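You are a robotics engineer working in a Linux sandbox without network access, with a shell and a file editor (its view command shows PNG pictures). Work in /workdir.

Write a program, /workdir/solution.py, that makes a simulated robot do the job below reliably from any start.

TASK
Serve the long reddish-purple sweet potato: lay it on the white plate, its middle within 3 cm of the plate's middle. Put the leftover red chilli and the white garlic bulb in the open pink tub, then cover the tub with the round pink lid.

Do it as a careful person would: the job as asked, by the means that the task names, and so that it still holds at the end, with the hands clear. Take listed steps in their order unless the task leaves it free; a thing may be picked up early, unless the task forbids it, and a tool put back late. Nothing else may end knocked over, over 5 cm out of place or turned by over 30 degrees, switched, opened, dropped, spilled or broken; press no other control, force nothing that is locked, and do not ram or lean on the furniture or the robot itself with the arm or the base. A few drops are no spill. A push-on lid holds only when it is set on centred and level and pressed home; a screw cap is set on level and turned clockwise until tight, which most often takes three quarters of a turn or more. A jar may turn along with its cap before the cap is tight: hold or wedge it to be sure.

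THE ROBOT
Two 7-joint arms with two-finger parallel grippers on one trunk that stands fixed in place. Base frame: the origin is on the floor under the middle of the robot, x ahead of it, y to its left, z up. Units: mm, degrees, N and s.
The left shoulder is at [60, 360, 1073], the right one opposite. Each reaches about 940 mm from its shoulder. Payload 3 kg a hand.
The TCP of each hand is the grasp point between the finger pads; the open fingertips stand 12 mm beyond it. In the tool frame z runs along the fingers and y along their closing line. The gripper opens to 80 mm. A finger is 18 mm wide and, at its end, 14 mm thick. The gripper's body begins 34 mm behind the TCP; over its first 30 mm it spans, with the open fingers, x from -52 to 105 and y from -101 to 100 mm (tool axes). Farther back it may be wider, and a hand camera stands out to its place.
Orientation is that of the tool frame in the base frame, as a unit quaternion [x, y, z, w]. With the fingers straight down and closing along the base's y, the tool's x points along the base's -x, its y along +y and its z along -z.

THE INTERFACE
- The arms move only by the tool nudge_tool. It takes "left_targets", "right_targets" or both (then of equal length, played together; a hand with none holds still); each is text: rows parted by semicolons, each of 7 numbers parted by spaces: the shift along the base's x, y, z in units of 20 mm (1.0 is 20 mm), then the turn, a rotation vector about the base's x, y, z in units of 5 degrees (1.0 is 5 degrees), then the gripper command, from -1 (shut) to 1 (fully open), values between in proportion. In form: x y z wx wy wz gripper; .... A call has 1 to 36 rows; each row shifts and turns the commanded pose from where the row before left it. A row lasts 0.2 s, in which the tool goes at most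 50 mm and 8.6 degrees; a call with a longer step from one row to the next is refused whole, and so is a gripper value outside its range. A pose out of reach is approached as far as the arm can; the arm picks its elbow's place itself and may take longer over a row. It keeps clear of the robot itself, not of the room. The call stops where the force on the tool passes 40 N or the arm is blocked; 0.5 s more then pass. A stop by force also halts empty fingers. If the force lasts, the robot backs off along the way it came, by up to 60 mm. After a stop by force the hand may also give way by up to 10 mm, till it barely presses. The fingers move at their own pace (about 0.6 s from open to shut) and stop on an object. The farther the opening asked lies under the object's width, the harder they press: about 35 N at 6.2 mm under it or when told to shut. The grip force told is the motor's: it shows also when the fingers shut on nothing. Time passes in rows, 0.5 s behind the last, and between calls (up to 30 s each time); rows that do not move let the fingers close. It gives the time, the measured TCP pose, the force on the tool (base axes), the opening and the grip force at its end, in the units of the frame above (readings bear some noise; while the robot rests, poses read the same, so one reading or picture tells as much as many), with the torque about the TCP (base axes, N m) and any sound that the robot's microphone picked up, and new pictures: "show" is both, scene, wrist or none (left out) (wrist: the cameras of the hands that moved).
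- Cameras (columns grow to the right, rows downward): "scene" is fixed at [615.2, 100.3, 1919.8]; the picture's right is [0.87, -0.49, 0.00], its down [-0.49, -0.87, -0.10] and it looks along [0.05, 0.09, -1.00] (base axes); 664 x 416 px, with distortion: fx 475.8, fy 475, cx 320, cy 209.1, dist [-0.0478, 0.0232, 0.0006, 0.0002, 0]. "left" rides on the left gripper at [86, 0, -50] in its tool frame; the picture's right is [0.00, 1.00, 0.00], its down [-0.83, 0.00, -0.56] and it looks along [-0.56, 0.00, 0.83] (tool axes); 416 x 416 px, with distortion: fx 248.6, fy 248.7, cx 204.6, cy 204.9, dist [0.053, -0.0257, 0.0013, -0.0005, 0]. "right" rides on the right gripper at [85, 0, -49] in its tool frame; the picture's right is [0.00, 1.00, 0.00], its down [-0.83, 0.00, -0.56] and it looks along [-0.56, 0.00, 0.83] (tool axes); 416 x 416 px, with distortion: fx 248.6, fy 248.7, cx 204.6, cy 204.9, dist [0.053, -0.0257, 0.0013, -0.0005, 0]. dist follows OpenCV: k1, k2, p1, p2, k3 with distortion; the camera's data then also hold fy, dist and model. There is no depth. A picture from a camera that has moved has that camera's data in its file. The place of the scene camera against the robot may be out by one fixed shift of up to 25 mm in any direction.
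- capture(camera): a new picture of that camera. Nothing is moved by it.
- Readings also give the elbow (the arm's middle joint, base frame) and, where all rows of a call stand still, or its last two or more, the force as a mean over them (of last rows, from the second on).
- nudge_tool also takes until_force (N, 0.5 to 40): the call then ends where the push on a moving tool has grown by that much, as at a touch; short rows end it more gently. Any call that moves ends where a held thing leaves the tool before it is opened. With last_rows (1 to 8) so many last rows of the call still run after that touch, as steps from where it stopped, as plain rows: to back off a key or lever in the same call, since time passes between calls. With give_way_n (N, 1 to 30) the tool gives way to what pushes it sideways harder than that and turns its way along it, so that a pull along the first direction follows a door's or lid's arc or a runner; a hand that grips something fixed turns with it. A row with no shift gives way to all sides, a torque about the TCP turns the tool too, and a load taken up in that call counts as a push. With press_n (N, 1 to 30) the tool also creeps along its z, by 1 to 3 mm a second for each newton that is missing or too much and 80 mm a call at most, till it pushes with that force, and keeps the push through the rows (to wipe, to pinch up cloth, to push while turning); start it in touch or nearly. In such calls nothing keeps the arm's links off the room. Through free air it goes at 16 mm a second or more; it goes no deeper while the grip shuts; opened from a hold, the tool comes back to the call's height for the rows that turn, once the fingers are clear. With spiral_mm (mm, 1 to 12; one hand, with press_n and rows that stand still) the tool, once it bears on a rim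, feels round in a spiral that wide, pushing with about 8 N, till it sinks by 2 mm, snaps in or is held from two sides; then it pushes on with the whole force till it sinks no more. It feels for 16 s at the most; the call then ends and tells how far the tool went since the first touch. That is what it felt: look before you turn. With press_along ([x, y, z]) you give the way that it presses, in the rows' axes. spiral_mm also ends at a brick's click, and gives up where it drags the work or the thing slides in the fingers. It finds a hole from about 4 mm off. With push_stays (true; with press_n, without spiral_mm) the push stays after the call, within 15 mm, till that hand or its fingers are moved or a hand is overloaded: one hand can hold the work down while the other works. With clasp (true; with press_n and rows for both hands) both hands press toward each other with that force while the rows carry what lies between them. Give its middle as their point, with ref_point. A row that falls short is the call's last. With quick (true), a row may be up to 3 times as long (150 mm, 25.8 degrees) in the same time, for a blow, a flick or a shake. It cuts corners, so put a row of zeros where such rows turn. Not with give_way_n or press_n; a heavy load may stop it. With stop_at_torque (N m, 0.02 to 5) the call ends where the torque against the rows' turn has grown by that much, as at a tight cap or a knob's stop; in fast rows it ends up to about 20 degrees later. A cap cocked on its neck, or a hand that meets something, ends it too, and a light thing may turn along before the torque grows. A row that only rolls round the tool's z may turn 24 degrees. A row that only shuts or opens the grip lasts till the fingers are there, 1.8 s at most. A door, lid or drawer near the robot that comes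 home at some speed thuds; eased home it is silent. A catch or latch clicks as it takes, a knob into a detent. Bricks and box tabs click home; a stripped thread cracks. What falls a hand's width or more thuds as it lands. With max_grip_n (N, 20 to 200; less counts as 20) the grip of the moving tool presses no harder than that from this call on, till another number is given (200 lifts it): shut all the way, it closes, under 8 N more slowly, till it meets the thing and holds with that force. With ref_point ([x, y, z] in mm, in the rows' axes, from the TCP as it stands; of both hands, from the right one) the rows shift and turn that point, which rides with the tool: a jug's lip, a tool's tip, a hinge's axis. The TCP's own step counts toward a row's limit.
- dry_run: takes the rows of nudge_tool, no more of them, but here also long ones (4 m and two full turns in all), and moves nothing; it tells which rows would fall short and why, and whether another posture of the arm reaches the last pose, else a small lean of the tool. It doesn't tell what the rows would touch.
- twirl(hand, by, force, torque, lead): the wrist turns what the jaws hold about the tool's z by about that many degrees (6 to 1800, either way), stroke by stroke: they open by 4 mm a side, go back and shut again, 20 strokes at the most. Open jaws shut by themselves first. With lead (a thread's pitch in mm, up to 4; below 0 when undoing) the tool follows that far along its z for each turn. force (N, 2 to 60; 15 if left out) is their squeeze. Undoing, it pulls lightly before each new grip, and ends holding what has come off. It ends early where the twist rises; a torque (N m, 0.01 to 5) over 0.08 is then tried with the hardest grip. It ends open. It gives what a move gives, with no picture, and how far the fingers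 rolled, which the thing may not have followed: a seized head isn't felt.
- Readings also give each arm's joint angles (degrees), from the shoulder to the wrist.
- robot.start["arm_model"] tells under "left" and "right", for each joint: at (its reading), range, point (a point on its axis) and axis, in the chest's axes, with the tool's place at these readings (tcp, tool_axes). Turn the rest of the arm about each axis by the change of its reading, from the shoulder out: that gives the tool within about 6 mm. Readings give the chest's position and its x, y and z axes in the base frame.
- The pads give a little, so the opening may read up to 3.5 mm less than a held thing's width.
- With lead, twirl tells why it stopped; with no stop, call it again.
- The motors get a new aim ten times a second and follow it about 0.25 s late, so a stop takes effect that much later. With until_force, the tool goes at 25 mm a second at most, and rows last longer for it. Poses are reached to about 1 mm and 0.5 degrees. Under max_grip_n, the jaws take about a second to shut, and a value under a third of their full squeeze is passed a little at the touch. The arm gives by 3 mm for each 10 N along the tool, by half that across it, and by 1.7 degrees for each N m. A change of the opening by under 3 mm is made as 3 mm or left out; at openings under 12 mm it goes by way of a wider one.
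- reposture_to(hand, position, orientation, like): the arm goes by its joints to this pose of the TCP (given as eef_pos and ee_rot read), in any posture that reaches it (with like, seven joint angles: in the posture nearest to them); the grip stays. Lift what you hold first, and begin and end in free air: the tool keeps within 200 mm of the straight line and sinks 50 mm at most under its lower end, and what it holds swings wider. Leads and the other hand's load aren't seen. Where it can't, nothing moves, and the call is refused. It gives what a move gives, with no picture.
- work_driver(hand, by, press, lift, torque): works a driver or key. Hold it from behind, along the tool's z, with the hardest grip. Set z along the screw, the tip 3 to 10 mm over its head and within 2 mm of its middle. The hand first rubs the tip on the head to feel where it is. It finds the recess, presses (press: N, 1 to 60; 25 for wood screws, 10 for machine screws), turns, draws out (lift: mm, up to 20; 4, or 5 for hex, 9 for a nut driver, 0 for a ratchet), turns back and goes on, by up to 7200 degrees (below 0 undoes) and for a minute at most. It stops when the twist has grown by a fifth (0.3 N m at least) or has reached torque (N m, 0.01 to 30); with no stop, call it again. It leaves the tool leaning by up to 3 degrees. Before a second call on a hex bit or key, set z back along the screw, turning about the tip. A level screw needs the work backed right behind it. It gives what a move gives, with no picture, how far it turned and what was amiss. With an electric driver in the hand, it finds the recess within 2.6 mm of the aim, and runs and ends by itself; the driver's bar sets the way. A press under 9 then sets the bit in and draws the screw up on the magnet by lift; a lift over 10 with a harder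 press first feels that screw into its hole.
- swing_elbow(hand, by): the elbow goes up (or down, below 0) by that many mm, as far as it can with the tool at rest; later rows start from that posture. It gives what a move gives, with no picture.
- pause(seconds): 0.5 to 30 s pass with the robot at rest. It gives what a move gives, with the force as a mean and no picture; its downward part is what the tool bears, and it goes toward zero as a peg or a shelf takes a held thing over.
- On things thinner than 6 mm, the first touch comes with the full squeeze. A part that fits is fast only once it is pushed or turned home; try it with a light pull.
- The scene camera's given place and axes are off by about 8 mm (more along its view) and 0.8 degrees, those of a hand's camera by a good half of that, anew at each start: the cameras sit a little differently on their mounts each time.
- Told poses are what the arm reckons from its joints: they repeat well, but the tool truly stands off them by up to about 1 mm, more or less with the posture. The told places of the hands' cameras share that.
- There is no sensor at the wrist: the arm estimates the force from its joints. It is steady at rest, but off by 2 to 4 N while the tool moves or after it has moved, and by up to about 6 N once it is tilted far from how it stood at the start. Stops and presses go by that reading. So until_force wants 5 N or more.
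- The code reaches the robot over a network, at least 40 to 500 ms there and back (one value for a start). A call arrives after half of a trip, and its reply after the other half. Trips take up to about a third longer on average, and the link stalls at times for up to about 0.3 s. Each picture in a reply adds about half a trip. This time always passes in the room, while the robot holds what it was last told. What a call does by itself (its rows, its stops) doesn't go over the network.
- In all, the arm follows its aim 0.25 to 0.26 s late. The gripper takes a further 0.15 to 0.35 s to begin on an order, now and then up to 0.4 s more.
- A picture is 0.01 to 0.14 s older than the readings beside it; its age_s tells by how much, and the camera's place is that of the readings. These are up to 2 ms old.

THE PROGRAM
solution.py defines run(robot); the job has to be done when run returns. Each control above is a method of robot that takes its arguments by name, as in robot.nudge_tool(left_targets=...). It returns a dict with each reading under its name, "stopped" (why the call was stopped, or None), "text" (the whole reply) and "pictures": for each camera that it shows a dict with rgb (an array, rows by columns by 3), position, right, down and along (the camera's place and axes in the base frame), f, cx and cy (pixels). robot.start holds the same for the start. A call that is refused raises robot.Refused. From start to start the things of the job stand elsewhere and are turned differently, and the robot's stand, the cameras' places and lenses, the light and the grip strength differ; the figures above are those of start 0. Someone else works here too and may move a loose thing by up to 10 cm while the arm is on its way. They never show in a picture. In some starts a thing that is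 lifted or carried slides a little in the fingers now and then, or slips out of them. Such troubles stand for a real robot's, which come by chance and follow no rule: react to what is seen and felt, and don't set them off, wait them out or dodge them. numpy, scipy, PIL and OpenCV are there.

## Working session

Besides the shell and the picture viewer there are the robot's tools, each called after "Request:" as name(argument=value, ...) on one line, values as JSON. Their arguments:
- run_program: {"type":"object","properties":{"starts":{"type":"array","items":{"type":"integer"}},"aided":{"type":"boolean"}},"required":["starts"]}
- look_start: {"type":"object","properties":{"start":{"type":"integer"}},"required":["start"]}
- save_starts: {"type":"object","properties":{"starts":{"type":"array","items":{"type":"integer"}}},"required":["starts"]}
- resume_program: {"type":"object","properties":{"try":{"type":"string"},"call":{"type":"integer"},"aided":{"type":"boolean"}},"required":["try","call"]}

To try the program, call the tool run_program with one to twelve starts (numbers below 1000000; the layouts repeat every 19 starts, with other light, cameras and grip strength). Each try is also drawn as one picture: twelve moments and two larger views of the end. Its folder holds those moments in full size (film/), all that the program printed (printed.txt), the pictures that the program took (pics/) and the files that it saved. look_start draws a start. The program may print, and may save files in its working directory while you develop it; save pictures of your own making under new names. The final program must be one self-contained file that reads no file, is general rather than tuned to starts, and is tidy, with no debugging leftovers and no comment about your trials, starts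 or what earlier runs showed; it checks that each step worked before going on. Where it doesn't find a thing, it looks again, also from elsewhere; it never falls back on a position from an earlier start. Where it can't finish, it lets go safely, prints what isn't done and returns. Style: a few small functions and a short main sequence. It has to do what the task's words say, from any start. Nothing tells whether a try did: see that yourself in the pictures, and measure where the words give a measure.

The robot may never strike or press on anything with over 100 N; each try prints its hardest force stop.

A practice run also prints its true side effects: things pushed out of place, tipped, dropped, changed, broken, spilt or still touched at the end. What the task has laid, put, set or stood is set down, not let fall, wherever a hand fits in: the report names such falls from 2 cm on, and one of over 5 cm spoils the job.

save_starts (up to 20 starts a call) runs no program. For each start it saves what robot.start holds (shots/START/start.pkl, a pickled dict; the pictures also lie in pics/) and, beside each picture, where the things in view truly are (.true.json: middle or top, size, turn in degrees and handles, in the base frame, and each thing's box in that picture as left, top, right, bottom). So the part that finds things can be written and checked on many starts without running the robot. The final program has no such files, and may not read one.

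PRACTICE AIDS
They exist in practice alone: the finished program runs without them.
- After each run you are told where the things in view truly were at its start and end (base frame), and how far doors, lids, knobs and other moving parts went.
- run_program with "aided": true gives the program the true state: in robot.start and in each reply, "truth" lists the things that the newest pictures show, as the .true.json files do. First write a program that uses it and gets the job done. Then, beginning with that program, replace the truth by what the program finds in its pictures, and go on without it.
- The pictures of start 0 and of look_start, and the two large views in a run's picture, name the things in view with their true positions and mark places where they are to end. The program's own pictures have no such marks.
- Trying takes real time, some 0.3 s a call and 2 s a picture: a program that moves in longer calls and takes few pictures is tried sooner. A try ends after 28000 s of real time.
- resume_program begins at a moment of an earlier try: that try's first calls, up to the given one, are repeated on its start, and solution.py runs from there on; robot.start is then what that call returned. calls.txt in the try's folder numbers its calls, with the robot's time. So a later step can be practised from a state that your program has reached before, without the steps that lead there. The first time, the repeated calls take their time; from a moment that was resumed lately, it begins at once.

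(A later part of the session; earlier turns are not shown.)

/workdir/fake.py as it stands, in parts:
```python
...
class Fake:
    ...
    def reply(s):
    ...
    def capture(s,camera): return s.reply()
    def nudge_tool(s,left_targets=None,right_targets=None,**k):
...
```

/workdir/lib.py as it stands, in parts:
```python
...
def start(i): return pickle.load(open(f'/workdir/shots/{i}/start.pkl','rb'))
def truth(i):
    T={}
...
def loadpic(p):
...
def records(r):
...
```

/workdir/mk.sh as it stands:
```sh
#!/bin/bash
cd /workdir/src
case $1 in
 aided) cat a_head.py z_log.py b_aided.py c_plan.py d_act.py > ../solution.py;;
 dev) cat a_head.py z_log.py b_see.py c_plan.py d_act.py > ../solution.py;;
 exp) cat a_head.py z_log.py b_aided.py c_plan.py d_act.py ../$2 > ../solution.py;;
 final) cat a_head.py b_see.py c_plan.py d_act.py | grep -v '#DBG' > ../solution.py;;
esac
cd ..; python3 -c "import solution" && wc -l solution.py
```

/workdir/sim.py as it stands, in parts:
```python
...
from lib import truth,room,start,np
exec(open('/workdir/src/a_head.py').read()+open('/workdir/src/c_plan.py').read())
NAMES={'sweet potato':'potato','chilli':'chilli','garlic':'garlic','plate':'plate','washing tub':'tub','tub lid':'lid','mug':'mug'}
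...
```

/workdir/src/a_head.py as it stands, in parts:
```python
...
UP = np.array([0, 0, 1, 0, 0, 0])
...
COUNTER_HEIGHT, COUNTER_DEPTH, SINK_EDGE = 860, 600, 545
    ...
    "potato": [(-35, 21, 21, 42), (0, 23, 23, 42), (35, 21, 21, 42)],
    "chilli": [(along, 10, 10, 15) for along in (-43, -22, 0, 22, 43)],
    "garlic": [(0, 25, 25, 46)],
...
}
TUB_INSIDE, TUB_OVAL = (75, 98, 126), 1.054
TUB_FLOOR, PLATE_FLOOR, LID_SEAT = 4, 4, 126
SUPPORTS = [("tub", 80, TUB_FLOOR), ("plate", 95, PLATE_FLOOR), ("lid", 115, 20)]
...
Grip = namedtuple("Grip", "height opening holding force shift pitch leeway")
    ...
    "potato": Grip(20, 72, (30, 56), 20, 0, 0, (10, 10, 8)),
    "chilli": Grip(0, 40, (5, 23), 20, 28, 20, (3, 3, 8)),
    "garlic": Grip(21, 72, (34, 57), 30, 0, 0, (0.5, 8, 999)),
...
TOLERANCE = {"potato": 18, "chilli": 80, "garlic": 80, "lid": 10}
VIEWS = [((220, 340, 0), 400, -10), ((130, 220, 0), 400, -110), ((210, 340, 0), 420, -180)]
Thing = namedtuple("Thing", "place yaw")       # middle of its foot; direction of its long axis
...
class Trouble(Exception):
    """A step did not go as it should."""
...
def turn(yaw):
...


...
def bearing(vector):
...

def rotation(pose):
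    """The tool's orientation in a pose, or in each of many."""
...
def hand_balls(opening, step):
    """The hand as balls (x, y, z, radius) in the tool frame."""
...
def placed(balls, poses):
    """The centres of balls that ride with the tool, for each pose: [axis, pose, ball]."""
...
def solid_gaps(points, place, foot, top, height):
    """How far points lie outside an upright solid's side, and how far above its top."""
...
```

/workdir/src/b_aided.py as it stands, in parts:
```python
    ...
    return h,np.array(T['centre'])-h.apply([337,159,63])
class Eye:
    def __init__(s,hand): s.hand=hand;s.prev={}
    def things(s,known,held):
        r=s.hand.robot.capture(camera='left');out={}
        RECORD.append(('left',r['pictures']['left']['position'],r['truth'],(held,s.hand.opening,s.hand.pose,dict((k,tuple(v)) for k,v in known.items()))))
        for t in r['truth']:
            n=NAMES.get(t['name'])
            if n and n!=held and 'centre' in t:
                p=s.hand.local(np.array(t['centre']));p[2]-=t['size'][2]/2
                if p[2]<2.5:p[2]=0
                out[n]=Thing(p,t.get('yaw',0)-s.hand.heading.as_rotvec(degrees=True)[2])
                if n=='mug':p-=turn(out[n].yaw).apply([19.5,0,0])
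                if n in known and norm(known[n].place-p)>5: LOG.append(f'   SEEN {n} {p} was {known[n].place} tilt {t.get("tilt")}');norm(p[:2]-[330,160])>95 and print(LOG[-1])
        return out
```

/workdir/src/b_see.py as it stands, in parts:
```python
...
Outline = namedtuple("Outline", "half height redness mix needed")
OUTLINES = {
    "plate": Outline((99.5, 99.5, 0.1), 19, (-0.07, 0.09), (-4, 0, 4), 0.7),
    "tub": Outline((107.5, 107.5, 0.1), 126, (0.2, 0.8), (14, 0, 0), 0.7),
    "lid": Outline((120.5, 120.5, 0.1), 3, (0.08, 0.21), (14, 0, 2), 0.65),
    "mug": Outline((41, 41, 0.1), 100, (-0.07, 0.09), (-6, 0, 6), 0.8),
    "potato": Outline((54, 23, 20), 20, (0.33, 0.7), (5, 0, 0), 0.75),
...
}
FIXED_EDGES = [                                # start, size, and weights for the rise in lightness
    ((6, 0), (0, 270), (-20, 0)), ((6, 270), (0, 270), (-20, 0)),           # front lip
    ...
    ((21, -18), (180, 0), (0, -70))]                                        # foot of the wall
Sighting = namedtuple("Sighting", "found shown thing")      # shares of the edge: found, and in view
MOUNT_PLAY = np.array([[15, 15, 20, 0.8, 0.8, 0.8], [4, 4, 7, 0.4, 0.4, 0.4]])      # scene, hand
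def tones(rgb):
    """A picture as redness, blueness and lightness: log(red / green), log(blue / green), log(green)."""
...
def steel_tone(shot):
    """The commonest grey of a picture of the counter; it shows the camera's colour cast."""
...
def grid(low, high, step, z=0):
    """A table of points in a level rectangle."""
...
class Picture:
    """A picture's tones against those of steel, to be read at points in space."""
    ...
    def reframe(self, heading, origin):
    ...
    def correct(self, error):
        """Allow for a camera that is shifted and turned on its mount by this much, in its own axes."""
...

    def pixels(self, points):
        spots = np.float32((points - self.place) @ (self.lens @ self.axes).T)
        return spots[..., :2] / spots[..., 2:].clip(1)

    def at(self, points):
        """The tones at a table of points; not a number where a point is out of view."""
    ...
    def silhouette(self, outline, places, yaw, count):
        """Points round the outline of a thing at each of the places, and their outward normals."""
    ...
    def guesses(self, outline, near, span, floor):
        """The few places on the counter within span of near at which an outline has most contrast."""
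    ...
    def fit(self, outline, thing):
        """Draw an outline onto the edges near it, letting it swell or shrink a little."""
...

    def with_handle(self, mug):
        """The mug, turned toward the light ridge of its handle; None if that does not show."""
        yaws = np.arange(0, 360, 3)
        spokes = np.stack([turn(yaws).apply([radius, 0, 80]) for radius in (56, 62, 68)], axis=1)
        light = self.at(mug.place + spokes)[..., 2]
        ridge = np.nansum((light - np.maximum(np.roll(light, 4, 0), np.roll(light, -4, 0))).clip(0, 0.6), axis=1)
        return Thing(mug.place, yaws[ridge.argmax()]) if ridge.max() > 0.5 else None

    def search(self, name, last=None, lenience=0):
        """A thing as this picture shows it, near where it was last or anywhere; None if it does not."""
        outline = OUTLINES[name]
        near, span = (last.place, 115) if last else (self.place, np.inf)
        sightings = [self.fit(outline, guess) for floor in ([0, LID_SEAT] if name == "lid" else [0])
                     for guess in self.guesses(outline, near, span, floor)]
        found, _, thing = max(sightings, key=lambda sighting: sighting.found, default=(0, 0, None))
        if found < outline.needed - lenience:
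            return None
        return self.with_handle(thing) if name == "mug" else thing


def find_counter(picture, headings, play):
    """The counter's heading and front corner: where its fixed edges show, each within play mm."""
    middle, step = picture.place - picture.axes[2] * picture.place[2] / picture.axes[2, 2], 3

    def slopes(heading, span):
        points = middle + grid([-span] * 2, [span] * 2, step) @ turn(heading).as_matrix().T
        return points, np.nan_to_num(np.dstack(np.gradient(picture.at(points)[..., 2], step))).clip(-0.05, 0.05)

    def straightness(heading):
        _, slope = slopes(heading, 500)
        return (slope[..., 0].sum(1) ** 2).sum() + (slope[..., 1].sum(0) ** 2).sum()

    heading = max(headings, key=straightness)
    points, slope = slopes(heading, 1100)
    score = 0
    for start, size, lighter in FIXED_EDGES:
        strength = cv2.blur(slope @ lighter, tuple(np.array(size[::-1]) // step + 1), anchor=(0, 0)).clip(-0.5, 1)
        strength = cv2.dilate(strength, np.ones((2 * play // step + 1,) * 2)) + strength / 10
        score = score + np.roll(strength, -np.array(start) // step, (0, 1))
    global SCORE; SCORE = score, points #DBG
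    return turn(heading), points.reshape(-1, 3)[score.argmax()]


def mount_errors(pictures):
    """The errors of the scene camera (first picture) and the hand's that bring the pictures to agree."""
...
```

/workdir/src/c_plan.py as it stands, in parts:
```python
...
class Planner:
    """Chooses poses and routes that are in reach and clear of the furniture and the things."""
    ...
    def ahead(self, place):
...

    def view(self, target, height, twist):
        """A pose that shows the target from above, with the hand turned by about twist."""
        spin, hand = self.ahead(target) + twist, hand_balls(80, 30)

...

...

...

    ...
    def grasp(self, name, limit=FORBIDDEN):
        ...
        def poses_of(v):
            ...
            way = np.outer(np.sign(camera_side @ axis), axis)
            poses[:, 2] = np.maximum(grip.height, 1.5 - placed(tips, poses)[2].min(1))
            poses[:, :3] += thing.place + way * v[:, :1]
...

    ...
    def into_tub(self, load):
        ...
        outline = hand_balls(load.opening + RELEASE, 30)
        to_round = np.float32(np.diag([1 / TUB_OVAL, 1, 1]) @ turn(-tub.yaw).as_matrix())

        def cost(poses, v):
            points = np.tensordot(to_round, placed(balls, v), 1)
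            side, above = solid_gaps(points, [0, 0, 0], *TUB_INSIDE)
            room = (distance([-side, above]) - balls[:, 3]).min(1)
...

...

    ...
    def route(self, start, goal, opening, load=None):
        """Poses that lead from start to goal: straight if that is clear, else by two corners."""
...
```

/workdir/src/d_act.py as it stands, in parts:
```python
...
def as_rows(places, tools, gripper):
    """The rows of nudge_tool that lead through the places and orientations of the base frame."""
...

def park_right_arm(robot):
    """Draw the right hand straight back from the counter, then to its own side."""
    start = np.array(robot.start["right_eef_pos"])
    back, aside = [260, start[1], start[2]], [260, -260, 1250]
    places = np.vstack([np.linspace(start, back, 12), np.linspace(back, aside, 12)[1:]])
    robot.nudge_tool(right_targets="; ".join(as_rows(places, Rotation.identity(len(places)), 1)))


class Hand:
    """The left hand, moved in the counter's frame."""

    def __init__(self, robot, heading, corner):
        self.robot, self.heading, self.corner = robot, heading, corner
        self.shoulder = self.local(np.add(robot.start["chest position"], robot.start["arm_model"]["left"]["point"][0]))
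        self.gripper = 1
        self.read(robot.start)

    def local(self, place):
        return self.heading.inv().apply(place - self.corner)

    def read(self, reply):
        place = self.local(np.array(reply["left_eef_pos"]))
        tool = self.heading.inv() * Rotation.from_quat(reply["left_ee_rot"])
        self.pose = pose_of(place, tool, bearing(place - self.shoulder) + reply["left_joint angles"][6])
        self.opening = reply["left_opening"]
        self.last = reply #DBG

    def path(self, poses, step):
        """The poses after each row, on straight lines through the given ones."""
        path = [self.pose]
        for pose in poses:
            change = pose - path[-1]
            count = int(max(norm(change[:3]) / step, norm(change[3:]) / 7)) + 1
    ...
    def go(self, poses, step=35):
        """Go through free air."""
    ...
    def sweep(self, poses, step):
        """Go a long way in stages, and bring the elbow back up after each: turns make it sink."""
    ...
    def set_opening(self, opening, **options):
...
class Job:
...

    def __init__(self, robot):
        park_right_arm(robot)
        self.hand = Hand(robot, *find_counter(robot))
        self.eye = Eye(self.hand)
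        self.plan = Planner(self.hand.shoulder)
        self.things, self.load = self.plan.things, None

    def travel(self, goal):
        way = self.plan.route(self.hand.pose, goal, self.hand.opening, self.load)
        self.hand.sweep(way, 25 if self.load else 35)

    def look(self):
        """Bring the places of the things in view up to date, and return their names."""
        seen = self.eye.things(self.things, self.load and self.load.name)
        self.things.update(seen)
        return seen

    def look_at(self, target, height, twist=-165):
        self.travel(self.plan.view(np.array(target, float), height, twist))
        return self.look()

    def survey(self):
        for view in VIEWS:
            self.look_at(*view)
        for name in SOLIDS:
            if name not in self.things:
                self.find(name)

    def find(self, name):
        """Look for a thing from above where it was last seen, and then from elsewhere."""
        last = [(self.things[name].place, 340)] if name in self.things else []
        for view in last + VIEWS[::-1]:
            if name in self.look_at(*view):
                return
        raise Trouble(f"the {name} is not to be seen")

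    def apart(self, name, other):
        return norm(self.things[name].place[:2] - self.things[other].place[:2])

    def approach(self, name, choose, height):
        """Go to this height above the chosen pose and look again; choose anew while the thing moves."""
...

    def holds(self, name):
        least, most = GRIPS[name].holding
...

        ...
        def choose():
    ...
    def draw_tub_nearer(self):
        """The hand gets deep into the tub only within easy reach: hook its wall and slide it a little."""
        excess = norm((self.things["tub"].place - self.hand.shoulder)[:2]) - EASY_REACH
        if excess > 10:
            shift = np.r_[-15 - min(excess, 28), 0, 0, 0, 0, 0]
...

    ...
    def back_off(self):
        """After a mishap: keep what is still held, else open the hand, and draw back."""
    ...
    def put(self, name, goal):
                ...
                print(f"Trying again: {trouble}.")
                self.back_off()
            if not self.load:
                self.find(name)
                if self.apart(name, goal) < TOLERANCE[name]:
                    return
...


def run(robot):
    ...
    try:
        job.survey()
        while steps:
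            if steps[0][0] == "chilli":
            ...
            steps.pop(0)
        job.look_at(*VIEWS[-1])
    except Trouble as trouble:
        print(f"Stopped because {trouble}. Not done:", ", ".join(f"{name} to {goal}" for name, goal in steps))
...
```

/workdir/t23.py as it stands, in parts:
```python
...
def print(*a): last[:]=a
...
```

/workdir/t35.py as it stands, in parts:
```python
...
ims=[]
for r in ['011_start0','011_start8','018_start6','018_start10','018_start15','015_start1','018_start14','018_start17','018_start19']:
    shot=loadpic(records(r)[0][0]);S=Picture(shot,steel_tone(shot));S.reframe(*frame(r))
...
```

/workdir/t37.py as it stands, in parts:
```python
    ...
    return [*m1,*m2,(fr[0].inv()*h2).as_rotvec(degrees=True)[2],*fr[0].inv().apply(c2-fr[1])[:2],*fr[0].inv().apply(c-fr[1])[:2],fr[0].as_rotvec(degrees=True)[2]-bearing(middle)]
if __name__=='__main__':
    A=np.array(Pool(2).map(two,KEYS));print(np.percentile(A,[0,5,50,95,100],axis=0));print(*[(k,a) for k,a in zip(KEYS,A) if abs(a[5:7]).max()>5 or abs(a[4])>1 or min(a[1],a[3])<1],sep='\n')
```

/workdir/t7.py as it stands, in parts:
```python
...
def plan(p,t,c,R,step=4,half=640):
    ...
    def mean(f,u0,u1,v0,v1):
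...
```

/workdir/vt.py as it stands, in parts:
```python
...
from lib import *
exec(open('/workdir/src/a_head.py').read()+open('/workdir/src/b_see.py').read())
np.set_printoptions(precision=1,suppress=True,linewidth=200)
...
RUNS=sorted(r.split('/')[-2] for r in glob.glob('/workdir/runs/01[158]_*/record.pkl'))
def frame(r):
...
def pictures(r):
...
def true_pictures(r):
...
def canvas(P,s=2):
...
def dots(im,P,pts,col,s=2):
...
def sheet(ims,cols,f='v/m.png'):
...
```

```bash
cd /workdir; cat > t38.py <<'E'
exec(open('vt.py').read())
from multiprocessing import Pool
def one(r):
    fr=frame(r);R=records(r);shot=loadpic(R[0][0]);S=Picture(shot,steel_tone(shot));S.reframe(*fr);Ps=pictures(r);E=mount_errors([S]+Ps[:3]);out=[]
    for k,P in enumerate(Ps):
        P.correct(E[1]);covered='lid' in P.truth and P.truth['lid'].place[2]>100
        for n,O in OUTLINES.items():
            th=P.truth.get(n)
            if n==P.held or th is None or (covered and n in('tub','garlic','chilli')):continue
            L=P.fit(O,th);low=P.place[2]<260 or bool(P.held)
            if low and norm(th.place[:2]-P.pose[:2])>70:continue
            cands=[P.fit(O,g) for fl in([0,126] if n=='lid' else [0]) for g in P.guesses(O,th.place,115,fl)]
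            b=max(cands,key=lambda s:s.found,default=None)
            t=b and b.thing
            if t and n=='mug':t=P.with_handle(t)
            if t and n!='lid':
                m=t.place+[0,0,O.height];t=Thing(P.place+(m-P.place)*(P.place[2]-O.height-th.place[2])/(P.place[2]-O.height)-[0,0,O.height],t.yaw)
            out.append(dict(f=P.file[14:-9].replace('/pics',''),n=n,low=low,held=P.held,L=(L.found,L.shown,norm(L.thing.place-th.place)),found=b.found if b else 0,e=t.place-th.place if t else np.full(3,np.nan),dy=t.yaw-th.yaw if t else np.nan,yaw=th.yaw,z=th.place[2],k=k))
    return out
if __name__=='__main__': pickle.dump(sum(Pool(2).map(one,[r for r in RUNS if r!='018_start10']),[]),open('rep.pkl','wb'))
E
cat > t39.py <<'E'
exec(open('vt.py').read())
C=pickle.load(open('rep.pkl','rb'));pc=lambda a,q=(0,10,50,90,100):np.round(np.nanpercentile(a,q),2).tolist()
for n,O in OUTLINES.items():
    for nm,f in (('high',lambda c:not c['low'] and c['L'][1]>.85 and (c['z']==0)),('high-on',lambda c:not c['low'] and c['L'][1]>.85 and c['z']>0),('low',lambda c:c['low'])):
        A=[c for c in C if c['n']==n and f(c)]
        if not A:continue
        ok=[c for c in A if c['found']>=O.needed-.2 and np.isfinite(c['e'][0])]
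        print(n,nm,len(A),'found',pc([c['found'] for c in A]),'local share',pc([c['L'][0]/max(c['L'][1],.01) for c in A],(0,10,50)),'shown',pc([c['L'][1] for c in A],(0,50,100)),'shift',pc([c['L'][2] for c in A],(50,100)) ) 
        if ok:
            e=np.array([turn(-c['yaw']).apply(c['e']) if n in('chilli','potato','garlic') else c['e'] for c in ok]);m=360 if n=='mug' else 180
            print('      n',len(ok),'ex',pc(e[:,0],(0,50,100)),'ey',pc(e[:,1],(0,50,100)),'dyaw',pc([(c['dy']+m/2)%m-m/2 for c in ok],(0,50,100)) if n in('mug','potato','chilli') else '')
E
export OMP_NUM_THREADS=1 OPENBLAS_NUM_THREADS=1; time python3 t38.py 2>&1 | tail -5; python3 t39.py
```

```text
plate high 61 found [0.83, 0.86, 1.0, 1.0, 1.0] local share [0.91, 0.99, 1.0] shown [0.86, 1.0, 1.0] shift [0.98, 3.23]
      n 61 ex [-1.99, -0.4, 1.48] ey [-1.16, 0.07, 2.89] dyaw 
plate low 18 found [0.0, 0.0, 0.0, 0.4, 0.58] local share [0.48, 0.53, 0.64] shown [0.22, 0.39, 0.69] shift [1.54, 2.49]
      n 1 ex [-0.45, -0.45, -0.45] ey [-1.66, -1.66, -1.66] dyaw 
tub high 22 found [0.84, 0.87, 0.94, 0.96, 0.99] local share [0.96, 0.97, 0.99] shown [0.86, 0.94, 0.99] shift [1.42, 2.36]
      n 22 ex [-1.3, 0.37, 1.27] ey [-2.05, -1.04, 0.15] dyaw 
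tub low 39 found [0.0, 0.0, 0.0, 0.13, 0.2] local share [0.48, 0.57, 0.79] shown [0.16, 0.3, 0.44] shift [1.66, 3.79]
lid high 18 found [0.84, 0.87, 0.89, 0.96, 0.98] local share [0.95, 0.99, 1.0] shown [0.87, 0.89, 0.98] shift [1.95, 4.1]
      n 18 ex [-2.57, 0.36, 3.73] ey [-1.36, 0.51, 2.14] dyaw 
lid high-on 18 found [0.93, 0.95, 0.99, 1.0, 1.0] local share [0.92, 0.94, 0.99] shown [1.0, 1.0, 1.0] shift [1.05, 2.27]
      n 18 ex [-1.42, -0.32, 1.81] ey [-1.92, 0.18, 1.55] dyaw 
lid low 19 found [0.44, 0.45, 0.47, 0.48, 0.48] local share [0.87, 0.89, 1.0] shown [0.44, 0.47, 0.52] shift [3.41, 7.72]
      n 17 ex [-1.73, 2.86, 7.0] ey [-1.08, 2.63, 6.14] dyaw 
mug high 68 found [0.83, 0.89, 0.97, 0.98, 0.98] local share [0.93, 0.95, 0.97] shown [0.87, 1.0, 1.0] shift [1.47, 2.42]
      n 66 ex [-1.44, -0.29, 1.41] ey [-0.63, 1.21, 2.27] dyaw [-60.0, 0.0, 6.0]
potato high 33 found [0.87, 0.91, 1.0, 1.0, 1.0] local share [0.98, 1.0, 1.0] shown [0.87, 1.0, 1.0] shift [1.61, 3.54]
      n 33 ex [-1.48, 0.03, 2.11] ey [-3.27, -1.47, 0.4] dyaw [2.19, 4.06, 6.26]
potato high-on 69 found [0.8, 0.92, 1.0, 1.0, 1.0] local share [0.82, 0.91, 0.99] shown [0.86, 1.0, 1.0] shift [1.35, 3.6]
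      n 69 ex [-2.42, -0.8, 2.33] ey [-2.42, -0.82, 1.99] dyaw [-6.71, -1.48, 1.45]
potato low 18 found [0.83, 0.85, 1.0, 1.0, 1.0] local share [0.82, 0.84, 1.0] shown [1.0, 1.0, 1.0] shift [1.89, 4.52]
      n 18 ex [-4.1, 0.91, 2.34] ey [-2.3, -0.84, 1.81] dyaw [-3.26, -2.68, 0.88]
chilli high 63 found [0.71, 0.76, 0.82, 0.86, 0.89] local share [0.69, 0.76, 0.81] shown [0.88, 1.0, 1.0] shift [8.37, 14.04]
      n 63 ex [-11.89, -8.19, 9.43] ey [-1.3, 1.44, 3.52] dyaw [-9.22, -0.18, 4.74]
chilli high-on 36 found [0.41, 0.68, 0.81, 0.87, 0.9] local share [0.4, 0.62, 0.79] shown [1.0, 1.0, 1.0] shift [7.47, 12.1]
      n 35 ex [-29.81, -7.79, 21.07] ey [-2.9, 0.79, 11.77] dyaw [-16.29, -0.11, 56.2]
chilli low 33 found [0.77, 0.8, 0.87, 0.91, 0.91] local share [0.76, 0.8, 0.87] shown [0.86, 1.0, 1.0] shift [10.29, 18.17]
      n 33 ex [-18.39, -11.19, -4.72] ey [-1.99, 0.88, 2.92] dyaw [-1.66, 1.5, 5.35]
garlic high 39 found [0.79, 0.86, 0.99, 1.0, 1.0] local share [0.8, 0.86, 0.99] shown [1.0, 1.0, 1.0] shift [3.12, 5.56]
      n 39 ex [-3.31, 0.45, 5.43] ey [-5.02, -2.05, -0.49] dyaw 
garlic high-on 17 found [0.78, 0.87, 0.97, 1.0, 1.0] local share [0.77, 0.91, 0.97] shown [1.0, 1.0, 1.0] shift [2.95, 5.23]
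      n 17 ex [-4.91, 0.53, 2.87] ey [-5.26, -2.48, -0.26] dyaw 
garlic low 18 found [0.38, 0.63, 0.81, 0.88, 0.93] local share [0.56, 0.61, 0.82] shown [1.0, 1.0, 1.0] shift [2.62, 4.89]
      n 17 ex [-6.33, 1.38, 3.47] ey [-4.49, -1.56, -0.39] dyaw 
real	1m36.418s
user	3m2.193s
sys	0m2.375s
```

```bash
cd /workdir; cat > t40.py <<'E'
exec(open('vt.py').read())
ims=[];out=[]
K=Outline((11,11,9),35,(0.2,.6),(14,0,0),.7)
for r in RUNS:
    for P in true_pictures(r):
        th=P.truth.get('lid')
        if th is None or P.held: continue
        low=P.place[2]<260
        if low and norm(th.place[:2]-P.pose[:2])>70:continue
        if not low and not np.isfinite(P.at(th.place[None,None]+[0,0,40])).all(): continue
        S=P.fit(K,Thing(th.place+[3,3,0],0));out.append([low,S.found,*(S.thing.place-th.place)[:2],*(P.place-th.place)])
        if low or len(out)%12==0:
            im=canvas(P,3);dots(im,P,P.silhouette(K,th.place[None],0,16)[0],(0,255,0),3);u,v=(P.pixels(th.place+[0,0,38])*3).astype(int);ims.append(np.pad(im,((100,100),(100,100),(0,0)))[v:v+200,u:u+200])
sheet(ims[:21],7);out=np.array(out);np.set_printoptions(precision=2)
for l in (0,1): print(np.percentile(out[out[:,0]==l],[0,10,50,90,100],axis=0))
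E
python3 t40.py
```

```text
[[   0.      0.53   -3.78   -3.91 -304.63 -195.9   283.74]
 [   0.      0.69   -0.26   -2.33 -294.91 -192.18  312.39]
 [   0.      1.      1.36   -0.24 -135.44  -26.37  346.52]
 [   0.      1.      2.34    2.57  -67.49  132.19  420.31]
 [   0.      1.      4.56    3.99  -40.44  198.58  433.91]]
[[  1.     0.86  -3.03  -1.88 -94.34 -68.49 106.99]
 [  1.     0.86  -2.69  -0.89 -89.26 -62.2  108.13]
 [  1.     0.88   1.42   1.5  -76.16 -51.98 112.16]
 [  1.     0.94   4.96   4.26  39.48  -4.04 205.75]
 [  1.     0.96   7.51   5.07  40.    -2.47 208.35]]
```

View /workdir/v/m.png

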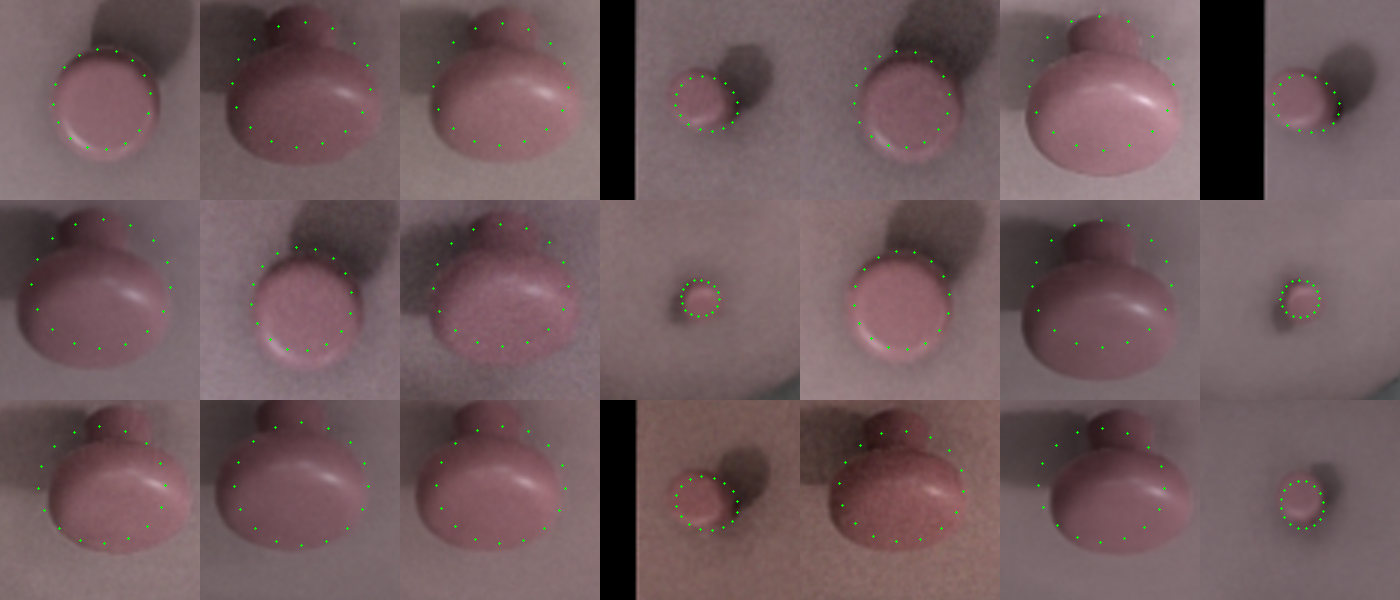

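```bash
cd /workdir; ls runs/018_start10; head -c 1500 runs/018_start10/calls.txt; echo; head -c 600 runs/019_start10/calls.txt; python3 - <<'E'
exec(open('vt.py').read())
for i in range(19):
    s=start(i);h,c=frame(f'start{i}');L=lambda p:h.inv().apply(np.array(p)-c).round()
    print(i,'%.0f'%h.as_rotvec(degrees=True)[2],np.round(s['right_eef_pos']),'R',L(s['right_eef_pos']),'elb',L(s['right_elbow']),'park',L([260,s['right_eef_pos'][1],s['right_eef_pos'][2]]),L([260,-260,1250]),'L',L(s['left_eef_pos']),np.round(s['right_ee_rot'],1))
E
```

```text
calls.txt
film
film.png
log.txt
pics
printed.txt
record.pkl
solution.py
1 1.4 s nudge_tool
2 1.5 s capture
3 5.1 s nudge_tool
4 6.0 s swing_elbow
5 6.1 s capture
6 10.2 s nudge_tool
7 11.2 s swing_elbow
8 12.7 s nudge_tool

1 5.0 s nudge_tool
0 0 [ 407.  -56. 1258.] R [-136.   48.  398.] elb [-501. -256.  539.] park [-283.   48.  398.] [-283. -156.  390.] L [  6. 514. 343.] [0. 1. 0. 0.]
1 0 [ 403.  -77. 1197.] R [-140.   27.  337.] elb [-520. -267.  537.] park [-283.   27.  337.] [-283. -156.  390.] L [-65. 523. 400.] [0. 1. 0. 0.]
2 0 [ 410.  -31. 1300.] R [-134.   73.  440.] elb [-480. -238.  539.] park [-283.   73.  440.] [-283. -156.  390.] L [-105.  470.  403.] [0. 1. 0. 0.]
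3 0 [ 409.  -41. 1249.] R [-134.   63.  389.] elb [-496. -248.  539.] park [-283.   63.  389.] [-283. -156.  390.] L [-76. 431. 348.] [0. 1. 0. 0.]
4 0 [ 332.  -50. 1238.] R [-111.   54.  378.] elb [-440. -292.  533.] park [-183.   54.  378.] [-183. -156.  390.] L [-42. 489. 369.] [0. 1. 0. 0.]
5 0 [ 405.  -65. 1228.] R [-88.  39. 368.] elb [-463. -259.  538.] park [-233.   39.  368.] [-233. -156.  390.] L [-82. 509. 365.] [ 0.  1.  0. -0.]
6 0 [ 335.   33. 1198.] R [-108.   37.  338.] elb [-394. -350.  539.] park [-183.   37.  338.] [-183. -256.  390.] L [-58. 378. 399.] [-0.  1.  0. -0.]
7 0 [ 485.  -21. 1244.] R [-58.  83. 384.] elb [-431. -213.  533.] park [-283.   83.  384.] [-283. -156.  390.] L [ -0. 487. 395.] [0. 1. 0. 0.]
8 45 [ 482.   56. 1290.] R [-113. -197.  430.] elb [-573. -198.  512.] park [-270.  -40.  430.] [-493. -264.  390.] L [113. 154. 353.] [0. 1. 0. 0.]
9 0 [ 405.  -66. 1236.] R [-138.   38.  376.] elb [-513. -259.  538.] park [-283.   38.  376.] [-283. -156.  390.] L [-101.  458.  409.] [0. 1. 0. 0.]
10 0 [ 536.   -8. 1224.] R [ 93.  96. 364.] elb [-290. -188.  519.] park [-183.   96.  364.] [-183. -156.  390.] L [ 35. 514. 411.] [ 0.  1.  0. -0.]
11 0 [ 336.    0. 1304.] R [-107.    4.  444.] elb [-400. -356.  539.] park [-183.    4.  444.] [-183. -256.  390.] L [-92. 421. 394.] [0. 1. 0. 0.]
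12 45 [ 483.   45. 1260.] R [-169. -206.  400.] elb [-640. -198.  519.] park [-327.  -48.  400.] [-543. -264.  390.] L [ 57. 607. 396.] [-0.  1.  0.  0.]
13 0 [ 406.  -57. 1251.] R [-87.  47. 391.] elb [-456. -254.  539.] park [-233.   47.  391.] [-233. -156.  390.] L [-39. 460. 420.] [0. 1. 0. 0.]
14 0 [ 335.  -16. 1213.] R [-108.  -12.  353.] elb [-418. -378.  537.] park [-183.  -12.  353.] [-183. -256.  390.] L [-64. 444. 437.] [0. 1. 0. 0.]
15 45 [ 482.   55. 1276.] R [-163. -198.  416.] elb [-628. -196.  514.] park [-320.  -41.  416.] [-543. -264.  390.] L [ 58. 606. 404.] [0. 1. 0. 0.]
16 0 [ 334.  -37. 1220.] R [-109.   67.  360.] elb [-434. -285.  534.] park [-183.   67.  360.] [-183. -156.  390.] L [ -2. 465. 377.] [ 0.  1. -0.  0.]
17 0 [ 410.  -21. 1267.] R [-83.  83. 407.] elb [-430. -239.  539.] park [-233.   83.  407.] [-233. -156.  390.] L [ 40. 547. 398.] [0. 1. 0. 0.]
18 0 [ 400.  -91. 1252.] R [-143.   13.  392.] elb [-528. -267.  536.] park [-283.   13.  392.] [-283. -156.  390.] L [-48. 531. 345.] [0. 1. 0. 0.]
```

```bash
cd /workdir; grep -h REL runs/018_*/printed.txt runs/015_*/printed.txt | sed 's/  */ /g' | cut -c1-110
```

```text
REL chilli [ 35. -40. 62. 31. -23. -161.] short 1.8 low 19 mean 35 [47]
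REL garlic [ 6. 44. 60. 15. 28. -186.] short 1.3 low 35 mean 35 [61]
REL chilli [ 35. 36. 61. 26. 26. -186.] short -1.4 low 7 mean 30 [42]
REL garlic [ 15. 45. 58. 20. 25. -202.] short -1.1 low 33 mean 33 [59]
REL chilli [ 23. 36. 60. 22. 25. -186.] short -0.9 low 8 mean 29 [41]
REL garlic [ 16. 45. 59. 20. 25. -202.] short -0.2 low 34 mean 34 [60]
REL chilli [ 25. 37. 60. 23. 25. -186.] short -1.2 low 9 mean 30 [42]
REL garlic [ 12. 44. 59. 19. 26. -194.] short 0.2 low 34 mean 34 [60]
REL chilli [ 29. -45. 61. 24. -30. -178.] short -1.4 low 24 mean 36 [46]
REL garlic [ 10. -50. 60. 18. -31. -175.] short 0.4 low 31 mean 31 [59]
REL chilli [ 19. -48. 64. 22. -33. -186.] short -0.3 low -0 mean 28 [41]
REL garlic [ 12. -50. 62. 18. -33. -186.] short 1.6 low 37 mean 37 [62]
REL chilli [ 44. 14. 64. 36. 2. -227.] short -1.3 low 11 mean 33 [46]
REL garlic [ 17. -49. 63. 21. -32. -182.] short 1.5 low 38 mean 38 [63]
REL chilli [ 32. 36. 61. 26. 25. -188.] short -0.9 low 7 mean 29 [41]
REL garlic [ 17. -44. 60. 20. -22. -154.] short -0.6 low 34 mean 34 [62]
REL chilli [ 44. 15. 64. 36. 2. -227.] short -1.3 low 9 mean 32 [43]
REL garlic [ 17. -48. 63. 22. -32. -181.] short 2.2 low 39 mean 39 [66]
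REL chilli [ 22. -48. 73. 33. -34. -183.] short 0.5 low 25 mean 49 [(np.float64(59.0), 51)]
REL garlic [ 11. -51. 70. 28. -33. -181.] short 2.5 low 44 mean 44 [(np.float64(71.0), 30)]
REL chilli [ 19. 46. 60. 22. 28. -186.] short -0.7 low 22 mean 39 [(np.float64(50.0), 36)]
REL garlic [ 14. 46. 60. 19. 25. -202.] short 1.6 low 34 mean 34 [(np.float64(61.0), 38)]
REL chilli [ 27. -47. 64. 26. -32. -182.] short -0.4 low 6 mean 33 [(np.float64(45.0), 50)]
REL garlic [ 10. -48. 60. 18. -29. -173.] short 0.1 low 35 mean 35 [(np.float64(61.0), 31)]
REL chilli [ 29. -44. 77. 38. -31. -183.] short 1.4 low 18 mean 49 [(np.float64(58.0), 60)]
REL garlic [ 9. -50. 70. 27. -33. -182.] short 1.9 low 44 mean 44 [(np.float64(69.0), 56)]
REL chilli [ 30. -45. 76. 38. -31. -183.] short 1.6 low 18 mean 48 [(np.float64(60.0), 57)]
REL garlic [ 8. -51. 70. 27. -33. -183.] short 2.4 low 45 mean 45 [(np.float64(70.0), 56)]
REL chilli [ 26. -47. 65. 26. -32. -181.] short 0.8 low 14 mean 38 [(np.float64(49.0), 49)]
REL garlic [ 12. 44. 59. 18. 26. -192.] short 0.4 low 35 mean 35 [(np.float64(61.0), 25)]
```

```bash
cd /workdir; cp -r src src_aided; python3 - <<'E'
s=open('src/b_see.py').read()
a=s.index('    def with_handle');b=s.index('def find_counter')
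s=s[:a]+'''    def with_handle(self, mug):
        """The mug, turned toward the light ridge of its handle; None if that does not show."""
        yaws = np.arange(0, 360, 3)
        spokes = np.stack([turn(yaws).apply([radius, 0, 80]) for radius in (56, 62, 68)], axis=1)
        light = self.at(mug.place + spokes)[..., 2]
        ridge = (light - np.maximum(np.roll(light, 4, 0), np.roll(light, -4, 0))).clip(0, 0.6).sum(1)
        return Thing(mug.place, yaws[ridge.argmax()]) if ridge.max() > 0.7 else None

    def balanced(self, chilli):
        """The chilli, placed at the middle of its red area: its outline tapers at one end."""
        offsets = grid([-70, -12], [70, 12], 1.5) @ turn(chilli.yaw).as_matrix().T
        red = np.nan_to_num(self.at(chilli.place + offsets + [0, 0, 7])[..., 0])
        return Thing(chilli.place + offsets[red >= np.mean(np.percentile(red, [20, 95]))].mean(0), chilli.yaw)

    def search(self, name, last=None, lenience=0):
        """A thing as this picture shows it, near where it was last or anywhere; None if it does not."""
        outline = OUTLINES[name]
        near, span = (last.place, 115) if last else (self.place, np.inf)
        sightings = [self.fit(outline, guess) for floor in ([0, LID_SEAT] if name == "lid" else [0])
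                     for guess in self.guesses(outline, near, span, floor)]
        found, shown, thing = max(sightings, key=lambda sighting: sighting.found, default=(0, 0, None))
        if name == "lid" and found > 0.35 and shown < 0.7:
            found, shown, thing = self.fit(KNOB, thing)
        if found < outline.needed - lenience:
            return None
        return self.with_handle(thing) if name == "mug" else self.balanced(thing) if name == "chilli" else thing

    def agrees(self, name, thing):
        """Whether the part of a thing that is in view lies where it is thought to."""
        found, shown, fitted = self.fit(OUTLINES[name], thing)
        return found >= 0.45 * shown and norm(fitted.place - thing.place) < 7

    def supported(self, name, thing, things):
        """A small thing that was seen as if on the counter, raised onto what is under it."""
        for other, radius, height in SUPPORTS:
            if name in FOODS and other in things and norm((thing.place - things[other].place)[:2]) < radius:
                ray = self.place - thing.place - [0, 0, OUTLINES[name].height]
                return Thing(thing.place + ray * (things[other].place[2] + height) / ray[2], thing.yaw)
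        return thing


'''+s[b:]
s=s.replace('''    middle, step = picture.place - picture.axes[2] * picture.place[2] / picture.axes[2, 2], 3
''','''    middle, step = picture.middle(), 3
''').replace('''    global SCORE; SCORE = score, points #DBG
''','''    if score.max() < 4:
        raise Trouble("the counter is not to be seen")
''').replace('''    def pixels(self, points):''','''    def middle(self):
        """The point of the counter's top that the camera looks at."""
        return self.place - self.axes[2] * self.place[2] / self.axes[2, 2]

    def pixels(self, points):''').replace('''FIXED_EDGES = [''','''KNOB = Outline((11.5, 11.5, 5), 39, None, (14, 0, 0), None)
FIXED_EDGES = [''')
s+='''

class Eye:
    """Takes pictures in the counter's frame, with the cameras' known errors allowed for."""

    def __init__(self, hand):
        self.hand, self.greys = hand, {}
        self.errors = {"scene": np.zeros(6), "left": np.zeros(6)}

    def picture(self, camera="left"):
        hand = self.hand
        shot = hand.robot.capture(camera=camera)["pictures"][camera]
        note_picture(self, camera, shot) #DBG
        picture = Picture(shot, self.greys.setdefault(camera, steel_tone(shot)))
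        picture.reframe(hand.heading, hand.corner)
        picture.correct(self.errors[camera])
        if camera == "left":
            gap = max(hand.opening / 2 - 4, 0)
            tips = hand.pose[:3] + rotation(hand.pose).apply([[13, -gap, 12], [13, gap, 12]])
            (left, top), (right, _) = picture.pixels(tips).astype(int)
            picture.tones[top:, :left] = picture.tones[top:, right:] = np.nan
        return picture

    def calibrate(self, pictures):
        """Learn the cameras' errors from a scene picture and several of the hand's, and correct these."""
        self.errors["scene"], self.errors["left"] = mount_errors(pictures)
        for number, picture in enumerate(pictures):
            picture.correct(self.errors["left" if number else "scene"])
'''
open('src/b_see.py','w').write(s)

s=open('src/a_head.py').read()
s=s.replace('TUB_INSIDE, TUB_OVAL = (75, 98, 126), 1.054','TUB_INSIDE = (78, 102.5, 126)')
s=s.replace('"chilli": Grip(0, 40, (5, 23), 20, 28, 20, (3, 3, 8))','"chilli": Grip(0, 40, (5, 23), 20, 23, 20, (2, 3, 8))')
s=s.replace('"chilli": [(along, 10, 10, 15) for along in (-43, -22, 0, 22, 43)]','"chilli": [(along, 10, 10, 15) for along in (-44, -22, 0, 22, 44)]')
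s=s.replace('VIEWS = [((220, 340, 0), 400, -10), ((130, 220, 0), 400, -110), ((210, 340, 0), 420, -180)]','VIEWS = [((200, 340, 0), 400, -10), ((200, 300, 0), 400, -100), ((190, 340, 0), 420, -180)]\nPARKED = np.array([260, -260, 1250])           # of the right hand, in the base frame\nFOODS = ["potato", "chilli", "garlic"]')
open('src/a_head.py','w').write(s)

s=open('src/c_plan.py').read()
s=s.replace('''        to_round = np.float32(np.diag([1 / TUB_OVAL, 1, 1]) @ turn(-tub.yaw).as_matrix())
''','').replace('''            points = np.tensordot(to_round, placed(balls, v), 1)
            side, above = solid_gaps(points, [0, 0, 0], *TUB_INSIDE)''','''            side, above = solid_gaps(placed(balls, v), [0, 0, 0], *TUB_INSIDE)''')
s=s.replace('''    def view(self, target, height, twist):
        """A pose that shows the target from above, with the hand turned by about twist."""
        spin, hand = self.ahead(target) + twist, hand_balls(80, 30)''','''    def view(self, target, height, twist=-165):
        """A pose that shows the target from above, with the hand turned by about twist."""
        spin, hand = self.ahead(np.array(target)) + twist, hand_balls(80, 30)''')
s=s.replace('1.5 - placed(tips, poses)[2].min(1))','0.5 - placed(tips, poses)[2].min(1))')
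open('src/c_plan.py','w').write(s)

s=open('src/d_act.py').read()
a=s.index('def park_right_arm');b=s.index('    def read(self, reply)')
s=s[:a]+'''def park_right_arm(robot):
    """Draw the right hand off the wall, straight back from the counter, and to its own side."""
    place = np.array(robot.start["right_eef_pos"])
    for _ in range(3):
        corners = np.array([place, place + [-30, 25, 0], [PARKED[0], place[1] + 25, place[2]], PARKED])
        places = np.vstack([*np.linspace(corners[:-1], corners[1:], 11, endpoint=False, axis=1), PARKED])
        rows = as_rows(places, Rotation.identity(len(places)), 1)
        place = np.array(robot.nudge_tool(right_targets="; ".join(rows))["right_eef_pos"])
        if norm(place - PARKED) < 30:
            return
    raise Trouble("the right arm does not get out of the way")


class Hand:
    """The left hand, moved in the counter's frame."""

    def __init__(self, robot):
        self.robot, self.reply, self.gripper = robot, robot.start, 1
        self.heading, self.corner = turn(0), np.zeros(3)
        self.reframe(turn(0), [0, 0, COUNTER_HEIGHT])

    def reframe(self, heading, origin):
        """Take for the counter's frame one that is given in the frame used so far."""
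        self.heading, self.corner = self.heading * heading, self.corner + self.heading.apply(origin)
        start = self.robot.start
        self.shoulder = self.local(np.add(start["chest position"], start["arm_model"]["left"]["point"][0]))
        self.read(self.reply)

    def local(self, place):
        return self.heading.inv().apply(place - self.corner)

'''+s[b:]
s=s.replace('''        self.opening = reply["left_opening"]
        self.last = reply #DBG
''','''        self.opening, self.reply = reply["left_opening"], reply
''')
a=s.index('    def __init__(self, robot):\n        park_right_arm');b=s.index('    def holds(self')
s=s[:a]+'''    def __init__(self, robot):
        self.hand = Hand(robot)
        self.eye, self.plan = Eye(self.hand), Planner(self.hand.shoulder)
        self.things, self.load = self.plan.things, None

    def travel(self, goal):
        way = self.plan.route(self.hand.pose, goal, self.hand.opening, self.load)
        self.hand.sweep(way, 25 if self.load else 35)

    def picture_of(self, *view):
        self.travel(self.plan.view(*view))
        if not self.load and self.hand.opening < 60:
            self.hand.set_opening(80)
        return self.eye.picture()

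    def spot(self, picture, name, last=None, lenience=0):
        """Bring a thing's place up to date if the picture shows it, and tell whether it does."""
        thing = picture.search(name, last, lenience)
        note_sighting(self, name, thing, lenience) #DBG
        if thing:
            self.things[name] = picture.supported(name, thing, self.things)
        return thing is not None

    def align(self, pictures, headings, play):
        """Move the frame onto the counter, as the first of the pictures shows it."""
        frame = find_counter(pictures[0], headings, play)
        for part in [self.hand] + pictures:
            part.reframe(*frame)
        self.plan.shoulder = self.hand.shoulder

    def survey(self):
        """Find the counter and the things on it, and calibrate the cameras on them."""
        pictures = [self.eye.picture("scene")]
        self.align(pictures, bearing(pictures[0].middle()) + np.arange(-55, 35, 0.5), play=6)
        pictures += [self.picture_of(*view) for view in VIEWS]
        self.eye.calibrate(pictures)
        self.align(pictures, np.arange(-3, 3, 0.2), play=0)
        for picture in pictures:
            for name in OUTLINES:
                self.spot(picture, name)
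        for name in TOLERANCE.keys() | {"plate", "tub"} - self.things.keys():
            self.find(name)

    def find(self, name):
        """Look for a thing from above where it was last seen, and then from elsewhere."""
        last = self.things.get(name)
        for view in ([(last.place, 340)] if last else []) + VIEWS[::-1] + [None]:
            picture = self.picture_of(*view) if view else self.eye.picture("scene")
            for other in OUTLINES:
                if other != name and other in self.things and not self.load:
                    self.spot(picture, other, self.things[other])
            if last and self.spot(picture, name, last, LENIENCE) or self.spot(picture, name):
                return
        raise Trouble(f"the {name} is not to be seen")

    def confirm(self, name):
        """Look at a thing from close by; False if it cannot be made out there."""
        if self.load and self.load.name == "lid":
            return True                        # the lid fills the picture
        picture = self.eye.picture()
        return self.spot(picture, name, self.things[name]) or picture.agrees(name, self.things[name])

    def apart(self, name, other):
        return norm(self.things[name].place[:2] - self.things[other].place[:2])

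    def approach(self, name, choose, height):
        """Go to this height above the chosen pose and look again; choose anew while the thing moves."""
        for attempt in range(5):
            before, pose = self.things[name].place, choose()
            self.travel(pose + height * UP)
            if not self.confirm(name) and attempt % 2 == 0:
                print("unconfirmed", name) #DBG
                self.find(name)
            elif norm(shift := self.things[name].place - before) < 8:
                pose[:3] += shift
                self.hand.go([pose + height * UP])
                return pose
        raise Trouble(f"the {name} does not stay in its place")

'''+s[b:]
s=s.replace('for name in TOLERANCE.keys() | {"plate", "tub"} - self.things.keys():\n            self.find(name)','for name in OUTLINES:\n            if name not in self.things and name != "mug":\n                self.find(name)')
s=s.replace('''slide it a little."""
''','''slide it a little."""
        self.find("tub")
''')
s=s.replace('''                self.back_off()
''','''                self.back_off()
                if self.load and name != "lid":
                    self.find(goal)
''')
s=s.replace('''        job.survey()
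''','''        park_right_arm(robot)
        job.survey()
''').replace("        job.look_at(*VIEWS[-1])\n","        job.find(\"potato\")\n")
open('src/d_act.py','w').write(s)
s=open('src/b_see.py').read()
s=s.replace('Sighting = namedtuple','LENIENCE = 0.15\nSighting = namedtuple')
open('src/b_see.py','w').write(s)
E
cat > src/z_log.py <<'E'

import pickle
np.set_printoptions(precision=1,suppress=True,linewidth=200)
LOG=[];RECORD=[]
def log(what,h,want):
    r=h.reply
    LOG.append(f"{r['time']:.1f} {what} {h.pose} err {h.pose-want} F {r['left_contact_force']} q {np.round(r['left_joint angles'])} op {h.opening} {r['stopped'] or ''}")
def finish(job):
    h=job.hand
    open('log.txt','w').write('\n'.join(LOG));pickle.dump(dict(pics=RECORD,heading=h.heading.as_rotvec(degrees=True)[2],corner=h.corner,errors=job.eye.errors,things={k:tuple(v) for k,v in job.things.items()}),open('record2.pkl','wb'))
def note_picture(eye,camera,shot):
    RECORD.append((camera,shot['position'],eye.hand.opening,eye.hand.pose));LOG.append(f' PIC {len(RECORD)-1} {camera}')
def note_sighting(job,name,thing,lenience):
    old=job.things.get(name)
    if thing or lenience: LOG.append(f"   {name} {thing.place if thing else None} {thing.yaw if thing else 0:.0f} moved {norm((thing.place-old.place)[:2]) if thing and old else 0:.1f}")
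def note_release(job,pose):
    h=job.hand;L=job.load;z=placed(L.balls,h.pose[None])[2,0]-L.balls[:,3]
    LOG.append(' REL');print('REL',L.name,'z %.0f short %.1f low %.0f mean %.0f'%(h.pose[2],h.pose[2]-pose[2],z.min()-4,z.mean()-4))
E
./mk.sh dev; sed -i 's/pictures(r):$/pictures(r):/' vt.py; cat > t41.py <<'E'
exec(open('vt.py').read())
from multiprocessing import Pool
def one(r):
    fr=frame(r);R=records(r);shot=loadpic(R[0][0]);S=Picture(shot,steel_tone(shot));S.reframe(*fr);Ps=pictures(r);E=mount_errors([S]+Ps[:3]);out=[];rng=np.random.default_rng(0)
    for k,P in enumerate(Ps):
        P.correct(E[1]);low=P.place[2]<260 or bool(P.held)
        for n in OUTLINES:
            th=P.truth.get(n)
            if th is None or n==P.held or P.held=='lid' or (low and norm(th.place[:2]-P.pose[:2])>70):continue
            if n in('chilli','mug','lid') and (th.place[2]==0 or n=='lid'):
                t=P.search(n,th)
                if t: e=t.place-th.place;out.append((n,low,*(turn(-th.yaw).apply(e) if n=='chilli' else e)[:2],(t.yaw-th.yaw+180)%360-180))
                elif low: print('miss',n,P.file)
            if low and th.place[2]==0:
                a=[P.agrees(n,Thing(th.place+turn(rng.uniform(0,360)).apply([d,0,0]),th.yaw)) for d in (1,2,3,12,20,30,50,70,90)];out.append(('ag'+n,low,*a))
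    return out
if __name__=='__main__':
    A=sum(Pool(2).map(one,[r for r in RUNS if r!='018_start10']),[]);np.set_printoptions(precision=2)
    for key in sorted({a[:2] for a in A}):
        v=np.array([a[2:] for a in A if a[:2]==key],float);print(key,len(v),v.mean(0) if key[0][:2]=='ag' else np.percentile(v,[0,50,100],axis=0).T.round(1).tolist())
E
export OMP_NUM_THREADS=1 OPENBLAS_NUM_THREADS=1; time python3 t41.py 2>&1 | tail -30
```

```text
960 solution.py
('agchilli', np.True_) 20 [0.15 0.2  0.1  0.05 0.1  0.   0.   0.   0.  ]
('aggarlic', np.True_) 18 [1.   1.   0.94 0.   0.   0.   0.   0.11 0.22]
('aglid', np.True_) 19 [0.79 0.95 0.74 0.   0.   0.   0.   0.   0.  ]
('agplate', np.True_) 18 [1.   1.   1.   0.   0.22 0.   0.   0.   0.  ]
('agpotato', np.True_) 18 [1.   1.   0.94 0.   0.   0.   0.   0.   0.  ]
('agtub', True) 39 [1.   1.   0.97 0.   0.   0.   0.03 0.1  0.21]
('chilli', False) 66 [[-11.4, -6.7, 6.7], [-1.3, 0.6, 2.2], [-180.0, -0.0, 179.9]]
('chilli', np.True_) 20 [[-10.2, -7.8, -2.0], [-0.8, 0.3, 1.4], [-179.8, 3.2, 179.9]]
('lid', False) 76 [[-4.5, -0.6, 3.0], [-3.3, 0.1, 2.8], [90.0, 90.0, 127.0]]
('lid', np.True_) 19 [[-1.8, -0.2, 3.1], [-3.7, -0.2, 1.9], [90.0, 90.0, 92.0]]
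('mug', False) 56 [[-1.4, -0.3, 1.4], [-0.6, 1.2, 2.3], [-3.0, 0.0, 3.0]]
real	1m3.015s
user	2m0.563s
sys	0m1.775s
```

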